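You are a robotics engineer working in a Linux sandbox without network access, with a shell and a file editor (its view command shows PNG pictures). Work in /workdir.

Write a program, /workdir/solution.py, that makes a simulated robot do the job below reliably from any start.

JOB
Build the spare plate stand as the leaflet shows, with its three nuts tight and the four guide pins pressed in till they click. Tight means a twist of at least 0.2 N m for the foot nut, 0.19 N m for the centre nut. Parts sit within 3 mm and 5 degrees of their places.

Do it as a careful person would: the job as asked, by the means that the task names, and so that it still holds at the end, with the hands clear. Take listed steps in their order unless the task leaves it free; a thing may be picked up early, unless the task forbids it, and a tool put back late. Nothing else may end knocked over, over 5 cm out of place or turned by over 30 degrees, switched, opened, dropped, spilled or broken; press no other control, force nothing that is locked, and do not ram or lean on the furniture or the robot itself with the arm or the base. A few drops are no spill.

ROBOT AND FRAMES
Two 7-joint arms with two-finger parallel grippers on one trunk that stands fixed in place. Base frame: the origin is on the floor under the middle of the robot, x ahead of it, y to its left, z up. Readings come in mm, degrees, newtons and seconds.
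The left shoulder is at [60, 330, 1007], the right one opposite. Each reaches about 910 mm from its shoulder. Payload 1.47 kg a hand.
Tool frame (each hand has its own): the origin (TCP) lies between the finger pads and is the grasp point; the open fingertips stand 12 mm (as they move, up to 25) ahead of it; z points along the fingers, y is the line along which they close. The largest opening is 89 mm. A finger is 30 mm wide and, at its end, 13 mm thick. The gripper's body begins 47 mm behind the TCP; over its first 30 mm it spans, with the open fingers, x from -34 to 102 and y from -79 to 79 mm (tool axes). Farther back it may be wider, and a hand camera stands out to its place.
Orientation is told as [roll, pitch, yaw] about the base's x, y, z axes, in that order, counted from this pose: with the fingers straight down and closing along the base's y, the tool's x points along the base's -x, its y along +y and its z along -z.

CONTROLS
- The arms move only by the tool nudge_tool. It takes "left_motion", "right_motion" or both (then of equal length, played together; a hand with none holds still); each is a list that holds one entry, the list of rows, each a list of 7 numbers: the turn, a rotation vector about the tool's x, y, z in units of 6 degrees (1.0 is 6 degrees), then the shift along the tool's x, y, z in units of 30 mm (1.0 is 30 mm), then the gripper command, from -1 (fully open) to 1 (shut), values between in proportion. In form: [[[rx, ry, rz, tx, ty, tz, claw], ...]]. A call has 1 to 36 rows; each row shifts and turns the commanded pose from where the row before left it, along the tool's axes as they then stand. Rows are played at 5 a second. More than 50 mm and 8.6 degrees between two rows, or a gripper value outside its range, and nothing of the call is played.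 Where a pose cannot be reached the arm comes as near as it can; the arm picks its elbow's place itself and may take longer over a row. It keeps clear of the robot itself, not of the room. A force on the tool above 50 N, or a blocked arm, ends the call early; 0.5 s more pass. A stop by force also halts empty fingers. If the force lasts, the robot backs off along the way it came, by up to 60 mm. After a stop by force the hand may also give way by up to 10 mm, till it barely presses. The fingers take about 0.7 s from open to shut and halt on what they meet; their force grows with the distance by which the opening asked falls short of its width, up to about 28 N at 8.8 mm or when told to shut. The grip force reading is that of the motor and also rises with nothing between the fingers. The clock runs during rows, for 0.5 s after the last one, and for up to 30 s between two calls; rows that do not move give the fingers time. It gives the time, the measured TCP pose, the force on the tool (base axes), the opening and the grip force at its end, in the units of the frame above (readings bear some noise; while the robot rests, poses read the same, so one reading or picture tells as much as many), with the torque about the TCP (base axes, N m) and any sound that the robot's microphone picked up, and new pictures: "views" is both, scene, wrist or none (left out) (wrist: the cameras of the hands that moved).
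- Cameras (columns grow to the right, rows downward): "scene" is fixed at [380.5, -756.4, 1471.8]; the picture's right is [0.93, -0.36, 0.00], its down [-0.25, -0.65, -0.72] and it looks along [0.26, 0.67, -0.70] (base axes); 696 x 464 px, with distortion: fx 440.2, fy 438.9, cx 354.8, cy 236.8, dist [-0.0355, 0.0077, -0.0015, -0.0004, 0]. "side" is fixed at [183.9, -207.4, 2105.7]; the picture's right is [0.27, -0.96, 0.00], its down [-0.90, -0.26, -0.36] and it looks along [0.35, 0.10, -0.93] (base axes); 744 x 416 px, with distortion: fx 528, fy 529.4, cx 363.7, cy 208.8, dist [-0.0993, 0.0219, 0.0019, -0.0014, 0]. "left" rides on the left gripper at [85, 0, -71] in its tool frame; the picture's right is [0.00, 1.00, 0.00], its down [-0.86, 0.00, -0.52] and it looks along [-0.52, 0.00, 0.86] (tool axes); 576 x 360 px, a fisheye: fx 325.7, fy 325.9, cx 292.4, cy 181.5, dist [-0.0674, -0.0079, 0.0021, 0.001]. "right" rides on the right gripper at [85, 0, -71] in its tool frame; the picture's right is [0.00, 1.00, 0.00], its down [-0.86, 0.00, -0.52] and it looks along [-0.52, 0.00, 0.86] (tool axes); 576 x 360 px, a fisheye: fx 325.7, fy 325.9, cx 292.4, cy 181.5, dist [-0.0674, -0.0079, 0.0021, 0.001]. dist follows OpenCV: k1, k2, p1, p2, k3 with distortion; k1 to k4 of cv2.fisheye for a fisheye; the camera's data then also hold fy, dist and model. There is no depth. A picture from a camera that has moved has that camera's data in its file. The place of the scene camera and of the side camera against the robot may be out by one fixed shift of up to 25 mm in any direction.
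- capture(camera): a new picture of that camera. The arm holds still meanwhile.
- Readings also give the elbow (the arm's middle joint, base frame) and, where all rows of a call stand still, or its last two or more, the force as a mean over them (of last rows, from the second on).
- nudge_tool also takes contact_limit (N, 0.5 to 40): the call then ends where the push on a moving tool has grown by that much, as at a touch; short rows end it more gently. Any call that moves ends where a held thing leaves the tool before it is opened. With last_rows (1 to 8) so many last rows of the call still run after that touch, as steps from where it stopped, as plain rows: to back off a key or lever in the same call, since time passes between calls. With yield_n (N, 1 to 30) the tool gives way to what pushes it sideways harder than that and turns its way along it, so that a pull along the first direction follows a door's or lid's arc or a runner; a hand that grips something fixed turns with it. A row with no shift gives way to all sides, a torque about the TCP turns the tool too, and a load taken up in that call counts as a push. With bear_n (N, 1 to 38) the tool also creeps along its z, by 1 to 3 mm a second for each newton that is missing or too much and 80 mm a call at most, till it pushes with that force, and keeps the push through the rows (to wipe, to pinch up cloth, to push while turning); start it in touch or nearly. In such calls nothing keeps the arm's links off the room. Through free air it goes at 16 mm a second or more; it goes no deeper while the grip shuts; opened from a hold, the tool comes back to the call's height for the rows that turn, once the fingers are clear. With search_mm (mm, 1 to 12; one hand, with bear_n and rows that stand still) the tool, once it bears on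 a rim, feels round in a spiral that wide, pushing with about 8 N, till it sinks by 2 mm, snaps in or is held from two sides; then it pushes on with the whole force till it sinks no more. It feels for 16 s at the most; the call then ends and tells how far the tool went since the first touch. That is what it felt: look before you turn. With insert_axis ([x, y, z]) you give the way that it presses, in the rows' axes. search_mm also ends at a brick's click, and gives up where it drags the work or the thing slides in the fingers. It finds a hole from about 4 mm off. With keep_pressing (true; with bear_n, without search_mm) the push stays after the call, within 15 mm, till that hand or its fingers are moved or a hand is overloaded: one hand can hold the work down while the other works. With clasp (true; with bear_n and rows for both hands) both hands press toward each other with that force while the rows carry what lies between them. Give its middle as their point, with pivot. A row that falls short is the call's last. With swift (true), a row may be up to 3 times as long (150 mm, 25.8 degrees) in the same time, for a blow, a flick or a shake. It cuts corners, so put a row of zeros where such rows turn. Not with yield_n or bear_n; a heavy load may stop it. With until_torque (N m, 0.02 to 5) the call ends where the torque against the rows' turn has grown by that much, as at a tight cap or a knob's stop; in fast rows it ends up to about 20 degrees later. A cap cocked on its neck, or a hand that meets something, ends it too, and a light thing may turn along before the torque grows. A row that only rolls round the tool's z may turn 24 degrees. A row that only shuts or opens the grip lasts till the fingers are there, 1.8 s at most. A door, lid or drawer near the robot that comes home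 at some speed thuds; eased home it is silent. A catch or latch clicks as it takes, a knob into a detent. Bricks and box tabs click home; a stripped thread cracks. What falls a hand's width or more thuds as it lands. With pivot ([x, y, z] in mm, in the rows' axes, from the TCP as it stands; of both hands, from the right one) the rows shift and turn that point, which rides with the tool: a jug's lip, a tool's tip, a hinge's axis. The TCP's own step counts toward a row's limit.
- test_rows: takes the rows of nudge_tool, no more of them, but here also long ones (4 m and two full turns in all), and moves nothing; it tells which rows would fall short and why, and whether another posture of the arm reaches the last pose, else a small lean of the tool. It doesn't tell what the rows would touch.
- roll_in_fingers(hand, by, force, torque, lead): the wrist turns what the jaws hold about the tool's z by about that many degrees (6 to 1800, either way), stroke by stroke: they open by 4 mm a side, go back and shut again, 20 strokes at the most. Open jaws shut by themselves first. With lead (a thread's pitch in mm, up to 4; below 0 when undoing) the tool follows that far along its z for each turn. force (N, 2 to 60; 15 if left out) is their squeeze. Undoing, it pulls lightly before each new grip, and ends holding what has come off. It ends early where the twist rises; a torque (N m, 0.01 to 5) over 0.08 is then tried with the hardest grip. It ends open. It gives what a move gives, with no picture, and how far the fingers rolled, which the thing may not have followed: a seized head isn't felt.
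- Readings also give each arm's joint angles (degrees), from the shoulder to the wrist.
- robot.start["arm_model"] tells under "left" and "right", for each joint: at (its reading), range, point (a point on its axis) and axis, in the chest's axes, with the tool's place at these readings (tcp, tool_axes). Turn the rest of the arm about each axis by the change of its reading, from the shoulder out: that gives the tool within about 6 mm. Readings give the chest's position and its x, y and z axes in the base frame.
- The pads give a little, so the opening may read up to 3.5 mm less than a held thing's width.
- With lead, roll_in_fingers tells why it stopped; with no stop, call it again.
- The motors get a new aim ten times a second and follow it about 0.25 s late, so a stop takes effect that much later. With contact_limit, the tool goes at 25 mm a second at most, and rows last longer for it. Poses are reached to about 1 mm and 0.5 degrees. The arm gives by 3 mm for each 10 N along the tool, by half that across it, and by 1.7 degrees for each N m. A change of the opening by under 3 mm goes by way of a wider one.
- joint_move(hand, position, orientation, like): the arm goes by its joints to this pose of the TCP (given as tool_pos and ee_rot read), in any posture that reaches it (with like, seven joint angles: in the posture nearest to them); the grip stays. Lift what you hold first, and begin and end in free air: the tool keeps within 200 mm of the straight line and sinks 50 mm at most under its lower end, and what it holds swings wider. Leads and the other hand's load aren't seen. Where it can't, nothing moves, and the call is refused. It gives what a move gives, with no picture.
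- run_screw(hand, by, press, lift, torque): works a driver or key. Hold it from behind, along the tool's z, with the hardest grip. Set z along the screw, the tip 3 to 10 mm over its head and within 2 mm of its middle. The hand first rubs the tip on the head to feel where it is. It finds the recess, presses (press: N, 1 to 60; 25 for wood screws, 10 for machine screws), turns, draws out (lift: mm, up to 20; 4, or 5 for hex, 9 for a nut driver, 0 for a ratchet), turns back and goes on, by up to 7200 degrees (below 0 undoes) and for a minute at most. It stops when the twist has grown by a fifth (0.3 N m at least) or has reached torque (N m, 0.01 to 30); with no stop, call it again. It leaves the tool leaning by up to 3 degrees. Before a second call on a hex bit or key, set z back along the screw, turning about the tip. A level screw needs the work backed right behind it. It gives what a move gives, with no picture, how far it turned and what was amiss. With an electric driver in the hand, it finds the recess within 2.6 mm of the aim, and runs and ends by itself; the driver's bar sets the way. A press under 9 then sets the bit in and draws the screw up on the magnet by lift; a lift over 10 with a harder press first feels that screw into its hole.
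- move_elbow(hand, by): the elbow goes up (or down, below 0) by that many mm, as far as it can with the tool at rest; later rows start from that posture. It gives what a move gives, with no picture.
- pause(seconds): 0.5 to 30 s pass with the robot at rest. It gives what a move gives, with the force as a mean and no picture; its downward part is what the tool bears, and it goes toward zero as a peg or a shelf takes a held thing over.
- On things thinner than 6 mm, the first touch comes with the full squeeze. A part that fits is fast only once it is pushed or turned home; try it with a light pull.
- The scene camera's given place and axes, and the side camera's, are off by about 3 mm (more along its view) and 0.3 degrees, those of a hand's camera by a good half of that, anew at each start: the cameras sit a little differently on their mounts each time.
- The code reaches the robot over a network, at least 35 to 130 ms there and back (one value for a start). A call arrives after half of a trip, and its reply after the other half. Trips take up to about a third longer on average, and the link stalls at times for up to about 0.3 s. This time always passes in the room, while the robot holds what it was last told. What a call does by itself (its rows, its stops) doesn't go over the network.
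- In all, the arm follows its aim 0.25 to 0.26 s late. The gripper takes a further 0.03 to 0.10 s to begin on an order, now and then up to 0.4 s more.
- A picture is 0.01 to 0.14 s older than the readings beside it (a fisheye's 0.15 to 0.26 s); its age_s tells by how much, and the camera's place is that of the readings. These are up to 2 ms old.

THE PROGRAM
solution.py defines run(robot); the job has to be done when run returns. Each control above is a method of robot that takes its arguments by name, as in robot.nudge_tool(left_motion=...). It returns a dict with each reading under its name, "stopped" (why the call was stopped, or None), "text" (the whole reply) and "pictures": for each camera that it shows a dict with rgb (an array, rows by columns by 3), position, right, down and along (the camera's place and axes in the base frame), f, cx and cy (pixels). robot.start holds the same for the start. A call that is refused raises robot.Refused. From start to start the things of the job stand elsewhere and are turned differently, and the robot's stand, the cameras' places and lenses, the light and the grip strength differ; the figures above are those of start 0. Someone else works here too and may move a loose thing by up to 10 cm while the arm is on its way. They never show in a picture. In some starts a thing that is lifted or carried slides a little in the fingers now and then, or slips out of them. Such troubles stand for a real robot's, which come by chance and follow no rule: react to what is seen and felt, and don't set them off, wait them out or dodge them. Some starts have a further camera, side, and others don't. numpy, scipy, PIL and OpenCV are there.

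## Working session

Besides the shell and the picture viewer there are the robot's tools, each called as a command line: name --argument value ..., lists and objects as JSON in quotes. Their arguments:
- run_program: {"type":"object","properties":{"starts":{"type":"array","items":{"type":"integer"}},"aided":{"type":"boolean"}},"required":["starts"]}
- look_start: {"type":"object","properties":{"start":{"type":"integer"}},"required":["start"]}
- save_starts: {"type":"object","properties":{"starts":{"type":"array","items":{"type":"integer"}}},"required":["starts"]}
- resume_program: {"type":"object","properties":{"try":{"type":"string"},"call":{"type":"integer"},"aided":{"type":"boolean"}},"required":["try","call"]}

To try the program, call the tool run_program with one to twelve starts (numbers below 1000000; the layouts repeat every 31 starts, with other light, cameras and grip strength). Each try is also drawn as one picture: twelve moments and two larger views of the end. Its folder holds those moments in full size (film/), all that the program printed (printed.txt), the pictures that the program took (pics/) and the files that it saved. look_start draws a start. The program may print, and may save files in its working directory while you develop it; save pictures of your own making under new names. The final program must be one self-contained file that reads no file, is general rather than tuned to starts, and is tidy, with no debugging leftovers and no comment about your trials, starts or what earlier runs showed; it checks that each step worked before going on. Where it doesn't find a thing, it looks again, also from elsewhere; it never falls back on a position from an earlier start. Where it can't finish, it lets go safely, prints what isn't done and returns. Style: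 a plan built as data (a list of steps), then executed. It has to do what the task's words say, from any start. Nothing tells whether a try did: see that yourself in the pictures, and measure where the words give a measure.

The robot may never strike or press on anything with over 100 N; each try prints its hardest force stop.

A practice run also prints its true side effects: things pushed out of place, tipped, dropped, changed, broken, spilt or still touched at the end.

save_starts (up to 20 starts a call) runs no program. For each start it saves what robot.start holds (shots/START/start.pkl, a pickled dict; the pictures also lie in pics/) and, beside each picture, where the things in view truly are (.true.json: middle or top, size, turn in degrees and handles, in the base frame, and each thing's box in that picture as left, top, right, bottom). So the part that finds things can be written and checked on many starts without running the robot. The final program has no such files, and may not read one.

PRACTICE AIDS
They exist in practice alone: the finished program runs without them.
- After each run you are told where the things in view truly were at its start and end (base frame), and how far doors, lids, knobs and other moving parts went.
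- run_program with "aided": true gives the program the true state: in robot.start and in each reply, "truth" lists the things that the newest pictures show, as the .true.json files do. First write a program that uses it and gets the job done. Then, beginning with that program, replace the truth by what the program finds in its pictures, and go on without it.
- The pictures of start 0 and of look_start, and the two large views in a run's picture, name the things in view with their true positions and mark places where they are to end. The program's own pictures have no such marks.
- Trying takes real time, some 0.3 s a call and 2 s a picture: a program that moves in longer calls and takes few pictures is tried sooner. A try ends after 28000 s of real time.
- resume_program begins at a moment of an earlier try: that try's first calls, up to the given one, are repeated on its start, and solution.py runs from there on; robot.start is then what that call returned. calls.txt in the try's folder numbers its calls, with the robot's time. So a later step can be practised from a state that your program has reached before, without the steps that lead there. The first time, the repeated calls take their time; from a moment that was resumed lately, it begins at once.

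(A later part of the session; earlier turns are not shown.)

run_program --starts '[3,4,5,7,11,12]' --aided true

```text
start 3: the program ran to its end; ended at 648 s after 492 calls; force stops 0; side effects: none; picture: runs/021_start3/film.png
truly, at the start (base frame, mm): stand column middle [754.0, 321.0, 808.0], turned -86.0 degrees; stand slide middle [778.0, 118.0, 785.0], turned -166.0 degrees; nest carrier middle [620.0, -215.0, 760.0], turned -90.0 degrees; nest rail middle [562.0, 378.0, 748.0], turned -41.0 degrees; nest rail middle [683.0, 348.0, 748.0], turned -89.0 degrees; foot nut middle [532.0, -7.0, 748.0], turned 56.0 degrees; foot nut middle [916.0, 255.0, 748.0], turned -74.0 degrees; centre nut middle [617.0, 229.0, 746.0], turned -43.0 degrees; guide pin middle [733.0, -94.0, 759.0], turned 65.0 degrees; guide pin middle [631.0, -475.0, 759.0], turned 140.0 degrees; guide pin middle [535.0, -267.0, 759.0], turned 160.0 degrees; guide pin middle [746.0, -286.0, 759.0], turned 28.0 degrees; wooden rest middle [620.0, -215.0, 746.0], turned -90.0 degrees; stand base middle [630.0, 25.0, 757.0], turned -90.0 degrees; parts holder middle [630.0, -380.0, 748.0], turned -90.0 degrees
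truly, at the end (base frame, mm): stand column middle [629.0, 25.0, 821.0], turned -90.0 degrees; stand slide middle [629.0, 25.0, 879.0], turned 90.0 degrees; nest carrier middle [629.0, 25.0, 911.0], turned -90.0 degrees; nest rail middle [659.0, 25.0, 921.0], turned -90.0 degrees; nest rail middle [598.0, 25.0, 921.0], turned 90.0 degrees; foot nut middle [532.0, -7.0, 748.0], turned 56.0 degrees; foot nut middle [916.0, 255.0, 748.0], turned -74.0 degrees; centre nut middle [629.0, 25.0, 925.0], turned -59.0 degrees; guide pin middle [733.0, -89.0, 759.0], turned 64.0 degrees; guide pin middle [631.0, -475.0, 759.0], turned 140.0 degrees; guide pin middle [535.0, -267.0, 759.0], turned 160.0 degrees; guide pin middle [746.0, -286.0, 759.0], turned 28.0 degrees; stand base middle [630.0, 25.0, 757.0], turned -90.0 degrees; wooden rest middle [620.0, -215.0, 746.0], turned -90.0 degrees; leaflet middle [874.0, -253.0, 873.0], turned -89.0 degrees; parts holder middle [630.0, -380.0, 748.0], turned -90.0 degrees
press in guide pin 1: the guide pin does not go into its place
press in guide pin 1: the guide pin does not go into its place
press in guide pin 1: the guide pin does not go into its place
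press in guide pin 1: the guide pin does not go into its place
END call 492 t 648 real 1199 cpu 72

start 4: the program ran to its end; ended at 351 s after 191 calls; force stops 0; side effects: none; picture: runs/021_start4/film.png
truly, at the start (base frame, mm): stand column middle [746.0, 236.0, 808.0], turned -88.0 degrees; stand slide middle [917.0, 188.0, 785.0], turned 44.0 degrees; nest carrier middle [660.0, -248.0, 757.0], turned 146.0 degrees; nest rail middle [533.0, 251.0, 748.0], turned 103.0 degrees; nest rail middle [629.0, 227.0, 748.0], turned -145.0 degrees; foot nut middle [574.0, 148.0, 748.0], turned -177.0 degrees; foot nut middle [856.0, 20.0, 748.0], turned 143.0 degrees; centre nut middle [744.0, -440.0, 746.0], turned 120.0 degrees; guide pin middle [716.0, -515.0, 759.0], turned 43.0 degrees; guide pin middle [533.0, -136.0, 759.0], turned 54.0 degrees; guide pin middle [548.0, -413.0, 759.0], turned -16.0 degrees; guide pin middle [623.0, -527.0, 759.0], turned -151.0 degrees; stand base middle [630.0, -25.0, 757.0], turned -90.0 degrees; wooden rest middle [605.0, -251.0, 746.0], turned -105.0 degrees; tin lid middle [530.0, 588.0, 757.0], turned -90.0 degrees
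truly, at the end (base frame, mm): stand column middle [631.0, -25.0, 821.0], turned -90.0 degrees; stand slide middle [803.0, 233.0, 761.0], turned 32.0 degrees; nest carrier middle [660.0, -248.0, 757.0], turned 146.0 degrees; nest rail middle [533.0, 251.0, 748.0], turned 103.0 degrees; nest rail middle [629.0, 227.0, 748.0], turned -145.0 degrees; foot nut middle [574.0, 148.0, 748.0], turned -177.0 degrees; foot nut middle [856.0, 20.0, 748.0], turned 143.0 degrees; centre nut middle [744.0, -440.0, 746.0], turned 120.0 degrees; guide pin middle [716.0, -515.0, 759.0], turned 43.0 degrees; guide pin middle [533.0, -136.0, 759.0], turned 54.0 degrees; guide pin middle [548.0, -413.0, 759.0], turned -16.0 degrees; guide pin middle [623.0, -527.0, 759.0], turned -151.0 degrees; parts holder middle [630.0, -430.0, 748.0], turned -90.0 degrees; tin lid middle [530.0, 588.0, 757.0], turned -90.0 degrees; wooden rest middle [605.0, -251.0, 746.0], turned -105.0 degrees; leaflet middle [884.0, -315.0, 873.0], turned -90.0 degrees
put the slide in the column: the part slipped out of the left hand
put the slide in the column: no slide can be reached
put the slide in the column: no slide can be reached
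put the slide in the column: no slide can be reached
END call 191 t 351 real 501 cpu 106

start 5: the program ran to its end; ended at 562 s after 465 calls; force stops 0; side effects: none; picture: runs/021_start5/film.png
truly, at the start (base frame, mm): stand column middle [804.0, 143.0, 808.0], turned -78.0 degrees; stand slide middle [598.0, 270.0, 785.0], turned -107.0 degrees; nest carrier middle [620.0, -165.0, 760.0], turned -90.0 degrees; nest rail middle [580.0, 467.0, 748.0], turned 104.0 degrees; nest rail middle [662.0, 459.0, 748.0], turned -105.0 degrees; foot nut middle [660.0, 352.0, 748.0], turned -77.0 degrees; foot nut middle [516.0, 49.0, 748.0], turned -135.0 degrees; centre nut middle [713.0, 241.0, 746.0], turned 170.0 degrees; guide pin middle [723.0, -136.0, 759.0], turned 97.0 degrees; guide pin middle [700.0, -293.0, 759.0], turned -53.0 degrees; guide pin middle [556.0, -265.0, 759.0], turned -24.0 degrees; guide pin middle [605.0, -413.0, 759.0], turned 55.0 degrees; stand base middle [630.0, 75.0, 757.0], turned -90.0 degrees; wooden rest middle [620.0, -165.0, 746.0], turned -90.0 degrees
truly, at the end (base frame, mm): stand column middle [630.0, 74.0, 821.0], turned -90.0 degrees; stand slide middle [630.0, 75.0, 879.0], turned 90.0 degrees; nest carrier middle [629.0, 75.0, 911.0], turned -90.0 degrees; nest rail middle [660.0, 75.0, 921.0], turned -90.0 degrees; nest rail middle [598.0, 75.0, 921.0], turned 90.0 degrees; foot nut middle [660.0, 352.0, 748.0], turned -77.0 degrees; foot nut middle [516.0, 49.0, 748.0], turned -135.0 degrees; centre nut middle [630.0, 75.0, 925.0], turned 137.0 degrees; guide pin middle [723.0, -137.0, 759.0], turned 89.0 degrees; guide pin middle [700.0, -293.0, 759.0], turned -53.0 degrees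; guide pin middle [556.0, -265.0, 759.0], turned -24.0 degrees; guide pin middle [605.0, -413.0, 759.0], turned 55.0 degrees; wooden rest middle [619.0, -165.0, 746.0], turned -90.0 degrees; stand base middle [630.0, 75.0, 757.0], turned -90.0 degrees; leaflet middle [884.0, -215.0, 873.0], turned -90.0 degrees; parts holder middle [630.0, -330.0, 748.0], turned -90.0 degrees
press in guide pin 1: the guide pin does not go into its place
press in guide pin 1: the guide pin does not go into its place
press in guide pin 1: the guide pin does not go into its place
press in guide pin 1: the part slipped out of the right hand
END call 465 t 562 real 1034 cpu 58

start 7: the program ran to its end; ended at 433 s after 334 calls; force stops 0; side effects: none; picture: runs/021_start7/film.png
truly, at the start (base frame, mm): stand column middle [735.0, 328.0, 808.0], turned -22.0 degrees; stand slide middle [681.0, 152.0, 785.0], turned 162.0 degrees; nest carrier middle [566.0, -251.0, 760.0], turned -100.0 degrees; nest rail middle [546.0, 296.0, 748.0], turned 105.0 degrees; nest rail middle [845.0, 67.0, 748.0], turned -83.0 degrees; foot nut middle [585.0, 136.0, 748.0], turned -124.0 degrees; foot nut middle [479.0, 39.0, 748.0], turned -113.0 degrees; centre nut middle [772.0, -6.0, 746.0], turned -19.0 degrees; guide pin middle [543.0, -505.0, 759.0], turned -38.0 degrees; guide pin middle [503.0, -424.0, 759.0], turned 132.0 degrees; guide pin middle [707.0, -186.0, 759.0], turned -91.0 degrees; guide pin middle [487.0, -479.0, 759.0], turned -85.0 degrees; wooden rest middle [566.0, -251.0, 746.0], turned -100.0 degrees; parts holder middle [580.0, -430.0, 748.0], turned -90.0 degrees; stand base middle [580.0, -25.0, 757.0], turned -90.0 degrees; leaflet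 middle [834.0, -315.0, 873.0], turned -90.0 degrees
truly, at the end (base frame, mm): stand column middle [580.0, -25.0, 821.0], turned -90.0 degrees; stand slide middle [580.0, -26.0, 879.0], turned 90.0 degrees; nest carrier middle [579.0, -26.0, 911.0], turned -90.0 degrees; nest rail middle [548.0, -25.0, 921.0], turned -90.0 degrees; nest rail middle [907.0, 103.0, 748.0], turned -96.0 degrees; foot nut middle [585.0, 136.0, 748.0], turned -124.0 degrees; foot nut middle [479.0, 39.0, 748.0], turned -113.0 degrees; centre nut middle [580.0, -26.0, 925.0], turned -14.0 degrees; guide pin middle [543.0, -505.0, 759.0], turned -38.0 degrees; guide pin middle [503.0, -424.0, 759.0], turned 132.0 degrees; guide pin middle [707.0, -186.0, 759.0], turned -91.0 degrees; guide pin middle [487.0, -479.0, 759.0], turned -85.0 degrees; parts holder middle [580.0, -430.0, 748.0], turned -90.0 degrees; wooden rest middle [565.0, -251.0, 746.0], turned -100.0 degrees
put on the centre nut: the centre nut does not go into its place
lay rail 2: no rail can be reached
lay rail 2: no rail can be reached
lay rail 2: no rail can be reached
lay rail 2: no rail can be reached
END call 334 t 433 real 631 cpu 51

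start 11: the program ran to its end; ended at 592 s after 398 calls; force stops 1, the hardest at 75 N; side effects: none; picture: runs/021_start11/film.png
truly, at the start (base frame, mm): stand column middle [683.0, 257.0, 808.0], turned -88.0 degrees; stand slide middle [619.0, 70.0, 785.0], turned -138.0 degrees; nest carrier middle [516.0, -220.0, 756.0], turned -4.0 degrees; nest rail middle [432.0, 333.0, 748.0], turned -60.0 degrees; nest rail middle [550.0, 318.0, 748.0], turned 159.0 degrees; foot nut middle [762.0, -1.0, 748.0], turned -162.0 degrees; foot nut middle [526.0, 249.0, 748.0], turned 165.0 degrees; centre nut middle [440.0, 232.0, 746.0], turned 48.0 degrees; guide pin middle [527.0, -498.0, 759.0], turned 42.0 degrees; guide pin middle [571.0, -62.0, 759.0], turned -157.0 degrees; guide pin middle [383.0, -342.0, 759.0], turned 49.0 degrees; guide pin middle [393.0, -399.0, 759.0], turned -58.0 degrees; tin lid middle [380.0, 638.0, 757.0], turned -90.0 degrees; stand base middle [480.0, 25.0, 757.0], turned -90.0 degrees; wooden rest middle [493.0, -225.0, 746.0], turned -75.0 degrees; steriliser tin middle [380.0, 852.0, 758.0], turned -90.0 degrees
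truly, at the end (base frame, mm): stand column middle [481.0, 25.0, 821.0], turned -90.0 degrees; stand slide middle [481.0, 25.0, 879.0], turned 90.0 degrees; nest carrier middle [481.0, 25.0, 911.0], turned 90.0 degrees; nest rail middle [450.0, 25.0, 921.0], turned -90.0 degrees; nest rail middle [511.0, 26.0, 921.0], turned 90.0 degrees; foot nut middle [762.0, -1.0, 748.0], turned -162.0 degrees; foot nut middle [526.0, 249.0, 748.0], turned 165.0 degrees; centre nut middle [481.0, 25.0, 925.0], turned 34.0 degrees; guide pin middle [527.0, -498.0, 759.0], turned 42.0 degrees; guide pin middle [531.0, -36.0, 925.0], turned -142.0 degrees; guide pin middle [413.0, -149.0, 747.0], turned 9.0 degrees; guide pin middle [393.0, -399.0, 759.0], turned -58.0 degrees; wooden rest middle [493.0, -225.0, 746.0], turned -75.0 degrees; stand base middle [480.0, 25.0, 757.0], turned -90.0 degrees; parts holder middle [480.0, -380.0, 748.0], turned -90.0 degrees; leaflet middle [734.0, -265.0, 873.0], turned -90.0 degrees
press in guide pin 2: the left arm was stopped in row 27 (right hand): the force on the tool passed its limit at 75 N (the readings are from after the stop) (hand on the other arm); the commanded pose is now the measured one
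press in guide pin 2: the part slipped out of the left hand
press in guide pin 2: the guide pin is still not in its place
press in guide pin 2: the guide pin is still not in its place
END call 398 t 592 real 833 cpu 74

start 12: the program ran to its end; ended at 621 s after 494 calls; force stops 0; side effects: none; picture: runs/021_start12/film.png
truly, at the start (base frame, mm): stand column middle [800.0, 260.0, 808.0], turned -5.0 degrees; stand slide middle [576.0, 161.0, 785.0], turned 87.0 degrees; nest carrier middle [596.0, -240.0, 760.0], turned 84.0 degrees; nest rail middle [471.0, 281.0, 748.0], turned 85.0 degrees; nest rail middle [608.0, 283.0, 748.0], turned -76.0 degrees; foot nut middle [745.0, 132.0, 748.0], turned 73.0 degrees; foot nut middle [688.0, 29.0, 748.0], turned -108.0 degrees; centre nut middle [837.0, 1.0, 746.0], turned 28.0 degrees; guide pin middle [499.0, -227.0, 759.0], turned 5.0 degrees; guide pin middle [602.0, -349.0, 759.0], turned -136.0 degrees; guide pin middle [494.0, -475.0, 759.0], turned 38.0 degrees; guide pin middle [697.0, -215.0, 759.0], turned 66.0 degrees; wooden rest middle [570.0, -258.0, 746.0], turned -98.0 degrees; stand base middle [580.0, -25.0, 757.0], turned -90.0 degrees; parts holder middle [580.0, -430.0, 748.0], turned -90.0 degrees; leaflet middle [821.0, -323.0, 873.0], turned -90.0 degrees
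truly, at the end (base frame, mm): stand column middle [579.0, -25.0, 821.0], turned -90.0 degrees; stand slide middle [579.0, -24.0, 879.0], turned 90.0 degrees; nest carrier middle [579.0, -24.0, 911.0], turned 90.0 degrees; nest rail middle [609.0, -24.0, 921.0], turned 90.0 degrees; nest rail middle [547.0, -24.0, 921.0], turned -90.0 degrees; foot nut middle [745.0, 132.0, 748.0], turned 73.0 degrees; foot nut middle [688.0, 29.0, 748.0], turned -108.0 degrees; centre nut middle [579.0, -24.0, 925.0], turned -33.0 degrees; guide pin middle [500.0, -226.0, 759.0], turned 7.0 degrees; guide pin middle [602.0, -349.0, 759.0], turned -136.0 degrees; guide pin middle [494.0, -475.0, 759.0], turned 38.0 degrees; guide pin middle [697.0, -215.0, 759.0], turned 66.0 degrees; wooden rest middle [571.0, -258.0, 746.0], turned -99.0 degrees; stand base middle [580.0, -25.0, 757.0], turned -90.0 degrees; parts holder middle [580.0, -430.0, 748.0], turned -90.0 degrees; leaflet middle [821.0, -323.0, 873.0], turned -90.0 degrees
press in guide pin 1: the guide pin does not go into its place
press in guide pin 1: the guide pin does not go into its place
press in guide pin 1: the guide pin does not go into its place
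press in guide pin 1: the guide pin does not go into its place
END call 494 t 620 real 1094 cpu 64
```

```bash
cd /workdir; grep -n "STEP" runs/021_start3/trace.txt | cut -c1-80; n=$(grep -n "STEP 14" runs/021_start3/trace.txt | head -1 | cut -d: -f1); sed -n "$n,$((n+60))p" runs/021_start3/trace.txt | cut -c1-220
```

```text
1:  [0 0] STEP 0 find the base
6:  [6 10] STEP 1 find the parts
51:  [46 78] STEP 2 set the column on the base
88:  [75 138] STEP 8 put the slide in the column
122:  [101 174] STEP 9 lay the carrier on the slide
154:  [129 213] STEP 10 put on the centre nut
190:  [159 251] STEP 12 lay rail 1
226:  [188 290] STEP 13 lay rail 2
257:  [214 321] STEP 14 press in guide pin 1
342:  [283 407] STEP 14 press in guide pin 1
425:  [350 484] STEP 14 press in guide pin 1
519:  [425 570] STEP 14 press in guide pin 1
  [214 321] STEP 14 press in guide pin 1
  [214 321] plan fit right guide pin [732.09 -93.82 740.     0.     0.     0.  ] lean 10.0 cost 1.32 goal [579.38  85.96 903.96] cpu 3.38
215 329.4 nudge l17  [400.8, 450.6, 1080.1] [0.2, 0.0, -179.9] F[0.9, -0.6, 0.4] T[-0.03, -0.03, 0.0] w88.6 0.0  
216 334.0 nudge r20  [727.2, -101.0, 840.0] [-0.2, 10.1, -105.1] F[-0.2, 0.4, 0.5] T[0.01, 0.03, 0.01] w25.4 0.1  
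217 335.1 pause r {'seconds': 0.5} [726.8, -100.8, 839.2] [-0.2, 10.0, -105.1] F[0.0, -0.7, 0.6] T[0.01, 0.01, 0.0] w25.4 0.1  
  [218 335] fit still_there fit guide pin [732.6  -93.66 740.     0.     0.     0.  ] change [0.51 0.16 0.   0.   0.   0.  ] sup 0.96
219 337.4 nudge r2 {'contact_limit': 8} [732.0, -103.0, 809.7] [0.2, 9.9, -105.0] F[-0.7, -0.1, -0.3] T[0.02, -0.02, -0.01] w25.4 0.1  
220 339.0 nudge r2 {'contact_limit': 8} [731.1, -102.2, 784.9] [-0.3, 10.0, -105.1] F[-0.2, -0.5, -1.0] T[0.02, -0.01, 0.02] w25.4 0.1  
221 340.1 pause r {'seconds': 0.5} [731.2, -101.9, 785.3] [-0.3, 10.0, -105.1] F[-0.3, -0.7, 0.3] T[0.0, 0.0, -0.05] w25.4 0.0  
  [222 340] fit still_there fit guide pin [732.81 -93.33 740.     0.     0.     0.  ] change [0.21 0.33 0.   0.   0.   0.  ] sup 1.0
223 341.2 nudge r1  [730.1, -101.5, 780.3] [0.3, 9.9, -104.5] F[-1.2, 0.0, 0.4] T[-0.03, -0.03, 0.0] w25.4 0.0  
224 342.3 nudge r1  [730.0, -101.8, 780.3] [0.2, 9.9, -104.5] F[0.1, 0.6, 0.0] T[0.05, 0.01, 0.02] w13.6 27.8  
225 343.4 pause r {'seconds': 0.5} [730.0, -101.8, 780.3] [0.2, 9.9, -104.5] F[-0.3, 0.8, 0.2] T[-0.02, -0.02, -0.01] w13.6 28.3  
  [226 343] fit carry_out take guide pin [732.43 -93.32 740.01   0.01  -0.19   0.47] change [ 0.12 -0.12  0.01  0.07 -0.    0.  ] sup 0.9
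227 345.0 nudge r3  [730.6, -102.3, 804.6] [0.1, 9.9, -104.5] F[-0.3, 0.9, 0.3] T[0.01, 0.05, 0.0] w13.6 28.5  
228 351.1 nudge r22  [571.3, 90.9, 977.3] [-0.3, 10.0, 149.7] F[0.5, -0.3, 0.0] T[0.01, 0.0, -0.02] w13.6 27.6  
229 352.2 pause r {'seconds': 0.5} [571.3, 90.9, 977.2] [-0.3, 10.0, 149.7] F[0.3, -0.4, -0.3] T[0.02, -0.03, -0.02] w13.6 27.8  
  [230 352] load guide pin change [-0.03 -0.05  0.18 -0.01  0.03  0.01] sup 1.0 mid [579.26  85.56 956.41] ([579.0, 87.0, 956.0], -40.0, 0)
  [230 352] fit take_aim sight_stand carrier [629.91  23.61 901.97   0.01  -0.01  90.14] change [ 0.54 -0.35  0.03  0.    0.    0.15] sup 0.96
231 353.6 nudge r1  [571.4, 90.5, 962.2] [0.2, 9.5, 150.3] F[0.0, -0.8, 0.1] T[-0.02, -0.04, 0.0] w13.6 27.8  
232 354.7 pause r {'seconds': 0.5} [571.5, 90.6, 961.1] [0.3, 9.5, 150.3] F[-0.3, -0.2, -0.3] T[-0.04, 0.02, -0.02] w13.6 27.7  
  [233 355] load guide pin change [ 0.01 -0.05  1.04 -0.    0.01  0.01] sup 1.0 mid [579.21  85.26 941.09] ([579.0, 86.0, 940.0], -40.0, 0)
  [233 355] fit take_aim sight_stand carrier [630.03  23.74 902.05   0.01  -0.01  90.14] change [0.11 0.13 0.08 0.   0.   0.  ] sup 0.89
234 356.1 nudge r1  [572.0, 91.4, 954.4] [-0.2, 10.0, 150.2] F[0.5, -0.3, -0.1] T[-0.01, -0.01, -0.02] w13.6 28.3  
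235 357.6 nudge r1  [572.1, 91.6, 954.5] [0.2, 10.0, 149.8] F[0.8, 0.0, 0.1] T[0.01, 0.03, 0.01] w13.6 27.7  
236 358.5 nudge r1  [571.3, 90.4, 955.5] [-0.2, 9.4, 150.2] F[-0.3, 0.1, -0.7] T[0.01, -0.02, -0.01] w13.6 27.7  
237 360.1 nudge r4 {'contact_limit': 4} [572.1, 91.6, 951.2] [0.3, 10.1, 150.3] F[-0.3, 0.3, 0.6] T[-0.04, -0.01, -0.01] w13.6 28.3 STOP row 4 (right): contact; the commanded pose now lies on the row's line, as far along
  [237 360] height 7.92
238 360.9 nudge r1  [571.2, 90.9, 959.6] [0.3, 10.0, 150.3] F[0.8, -0.4, -1.6] T[-0.02, -0.01, 0.01] w13.6 28.0  
239 361.7 nudge r1  [572.7, 91.0, 961.0] [-0.3, 10.0, 150.2] F[0.9, -0.4, -0.2] T[-0.01, 0.01, 0.04] w13.6 27.5  
240 362.8 pause r {'seconds': 0.5} [573.1, 91.2, 961.0] [-0.2, 10.0, 150.2] F[0.3, -0.1, -0.4] T[0.04, 0.02, -0.02] w13.6 27.9  
  [241 363] load guide pin change [-0.02 -0.14  0.54  0.    0.03  0.03] sup 0.95 mid [581.12  85.99 940.56] ([581.0, 87.0, 940.0], -40.0, 1)
  [241 363] fit take_aim sight_stand carrier [629.46  23.74 902.07   0.01  -0.01  90.02] change [-0.57 -0.    0.03 -0.    0.   -0.12] sup 0.9
242 364.2 nudge r1  [570.9, 90.8, 956.2] [-0.2, 9.5, 149.7] F[0.6, 0.6, 0.2] T[0.02, 0.0, -0.02] w13.6 27.7  
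243 365.1 nudge r1  [572.4, 91.4, 955.3] [0.3, 10.1, 150.3] F[0.2, 0.0, -0.3] T[-0.01, -0.01, 0.04] w13.6 28.0  
244 365.9 nudge r1  [571.8, 90.2, 955.9] [-0.2, 9.5, 149.7] F[-0.5, -0.4, -0.2] T[-0.03, 0.0, 0.0] w13.6 28.0  
245 367.5 nudge r4 {'contact_limit': 4} [571.8, 91.1, 951.5] [0.3, 9.7, 150.2] F[0.7, 0.2, 0.0] T[-0.02, -0.02, 0.0] w13.6 27.9 STOP row 4 (right): contact; the commanded pose now lies on the row's line, as far along as 
  [245 368] height 7.63
246 368.5 nudge r1  [571.5, 91.1, 960.5] [0.3, 9.6, 150.2] F[-0.1, 0.0, -0.8] T[0.0, 0.02, -0.02] w13.6 27.9  
247 369.3 nudge r1  [570.9, 90.7, 960.9] [-0.3, 10.1, 149.6] F[0.1, 0.2, 0.1] T[0.01, -0.03, 0.02] w13.6 27.8  
248 370.5 pause r {'seconds': 0.5} [571.0, 90.8, 961.3] [-0.3, 10.1, 149.6] F[0.1, 0.0, 0.2] T[-0.01, 0.02, 0.01] w13.6 27.8  
  [249 370] load guide pin change [ 0.   -0.17  0.95  0.01  0.01  0.04] sup 1.0 mid [579.02  85.55 941.3 ] ([578.0, 87.0, 941.0], -41.0, 1)
  [249 370] fit take_aim sight_stand carrier [629.29  23.81 902.11   0.01  -0.01  90.08] change [-0.17  0.07  0.04 -0.    0.    0.06] sup 0.93
250 371.7 nudge r1  [571.3, 91.8, 957.0] [0.2, 9.6, 150.2] F[0.3, 0.2, 0.9] T[0.0, 0.02, 0.0] w13.6 27.8  
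251 372.5 nudge r1  [569.8, 92.0, 954.5] [-0.3, 10.1, 150.1] F[0.0, 0.2, -0.5] T[0.01, 0.01, 0.01] w13.6 27.8  
252 373.3 nudge r1  [569.4, 90.7, 955.6] [0.3, 9.6, 150.2] F[-0.4, 0.4, -0.3] T[0.03, 0.02, 0.02] w13.6 27.8  
253 374.8 nudge r4 {'contact_limit': 4} [570.5, 91.6, 951.6] [-0.2, 9.7, 150.1] F[-0.2, 0.3, 2.2] T[-0.03, -0.01, 0.0] w13.6 28.5 STOP row 4 (right): contact; the commanded pose now lies on the row's line, as far along a
  [253 375] height 8.1
254 375.8 nudge r1  [569.3, 92.1, 959.6] [-0.2, 9.6, 150.1] F[0.1, 0.4, 0.1] T[-0.01, 0.02, 0.01] w13.6 27.5  
255 376.6 nudge r1  [572.4, 90.0, 960.5] [0.1, 10.0, 149.7] F[-0.4, -0.4, -0.8] T[0.01, 0.03, -0.02] w13.6 28.0  
256 377.8 pause r {'seconds': 0.5} [572.1, 90.3, 960.8] [0.1, 10.0, 149.7] F[-0.7, 0.2, 0.3] T[0.01, -0.04, 0.02] w13.6 28.1  
  [257 378] load guide pin change [-1.36 -0.28  0.63  0.04  2.66  0.13] sup 0.95 mid [580.49  84.82 940.44] ([580.0, 86.0, 940.0], -41.0, 3)
  [257 378] fit take_aim sight_stand carrier [629.16  24.08 902.15   0.01  -0.01  90.19] change [-0.12  0.27  0.04 -0.    0.    0.12] sup 0.98
258 379.3 nudge r1  [573.0, 90.2, 956.6] [-0.2, 7.1, 150.1] F[0.5, -0.2, -0.3] T[0.03, 0.04, 0.02] w13.6 28.0  
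259 380.8 nudge r4 {'contact_limit': 4} [572.6, 90.4, 952.2] [0.0, 7.2, 150.2] F[0.3, 0.1, 0.5] T[-0.03, -0.02, -0.03] w13.6 27.5 STOP row 4 (right): contact; the commanded pose now lies on the row's line, as far along a
  [259 381] height 7.91
260 381.6 nudge r1  [571.7, 89.5, 960.7] [0.0, 7.1, 150.2] F[-0.6, 0.0, -0.7] T[0.01, -0.02, -0.01] w13.6 28.0  
261 382.5 nudge r1  [571.5, 91.5, 961.1] [0.0, 7.2, 150.2] F[-0.8, 0.0, -0.3] T[-0.02, -0.03, 0.0] w13.6 27.6  
262 383.6 pause r {'seconds': 0.5} [571.6, 91.3, 961.0] [0.0, 7.2, 150.2] F[0.7, 0.0, -0.2] T[-0.01, -0.01, 0.02] w13.6 28.1  
  [263 384] load guide pin change [ 0.04  0.02  0.55 -0.   -0.02 -0.  ] sup 1.0 mid [579.14  86.43 940.73] ([578.0, 88.0, 940.0], -40.0, 1)
  [263 384] fit take_aim sight_stand carrier [629.12  23.72 902.16   0.01  -0.01  90.63] change [-0.04 -0.35  0.02 -0.    0.    0.43] sup 0.94
```

```bash
cd /workdir; cat dev/vv.py; python dev/vv.py 021_start3 230 233 241 257
```

```text
UPTO='g'; exec(open('/workdir/dev/vt.py').read().split('def fingers')[0])
exec('names='+open('/workdir/dev/vt.py').read().split('\nnames=')[1])
KINDS={k.name:k for k in list(globals().values()) if isinstance(k,Kind)}
def logs(run):
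    L=pickle.load(open(f'/workdir/runs/{run}/views.pkl','rb'))
    return {e['call']:e for e in L}
def view_of(e):
    pic=dict(e['pic'],rgb=cv2.imdecode(e['pic']['rgb'],1))
    return View(pic,fingers(e['width']).grown(1.5).at(e['pose']),e['mount'],e.get('offset',0))
def others_of(e,kind,P):
    return union(KINDS[n].solids.at(p) for n,p,l,ld in e['things'] if not (n==kind.name and norm(p[:3,3]-P[:3,3])<12) and not ld)
def six(P): return np.r_[P[:3,3],Rotation.from_matrix(P[:3,:3]).as_euler('xyz',degrees=True)]
if __name__=='__main__' and len(sys.argv)>2:
    L=logs(sys.argv[1]); ims=[]
    for c in sys.argv[2:]:
        e=L[int(c)]; v=view_of(e)
        full=cv2.imdecode(e['pic']['rgb'],1)[...,::-1]; full=cv2.copyMakeBorder(cv2.resize(full,(420,262)),0,158,0,0,0); cv2.putText(full,c+' '+e['by'],(5,290),0,.6,(255,255,255)); ims.append(full)
        for n,p0,P,s,who in e.get('fits',[])[:3]:
            im=overlay(v,KINDS[n],P,420,others_of(e,KINDS[n],P)); cv2.putText(im,f'{c} {who} {s:.2f}',(5,18),0,.6,(0,255,255)); ims.append(im)
    sheet(ims,4)
```

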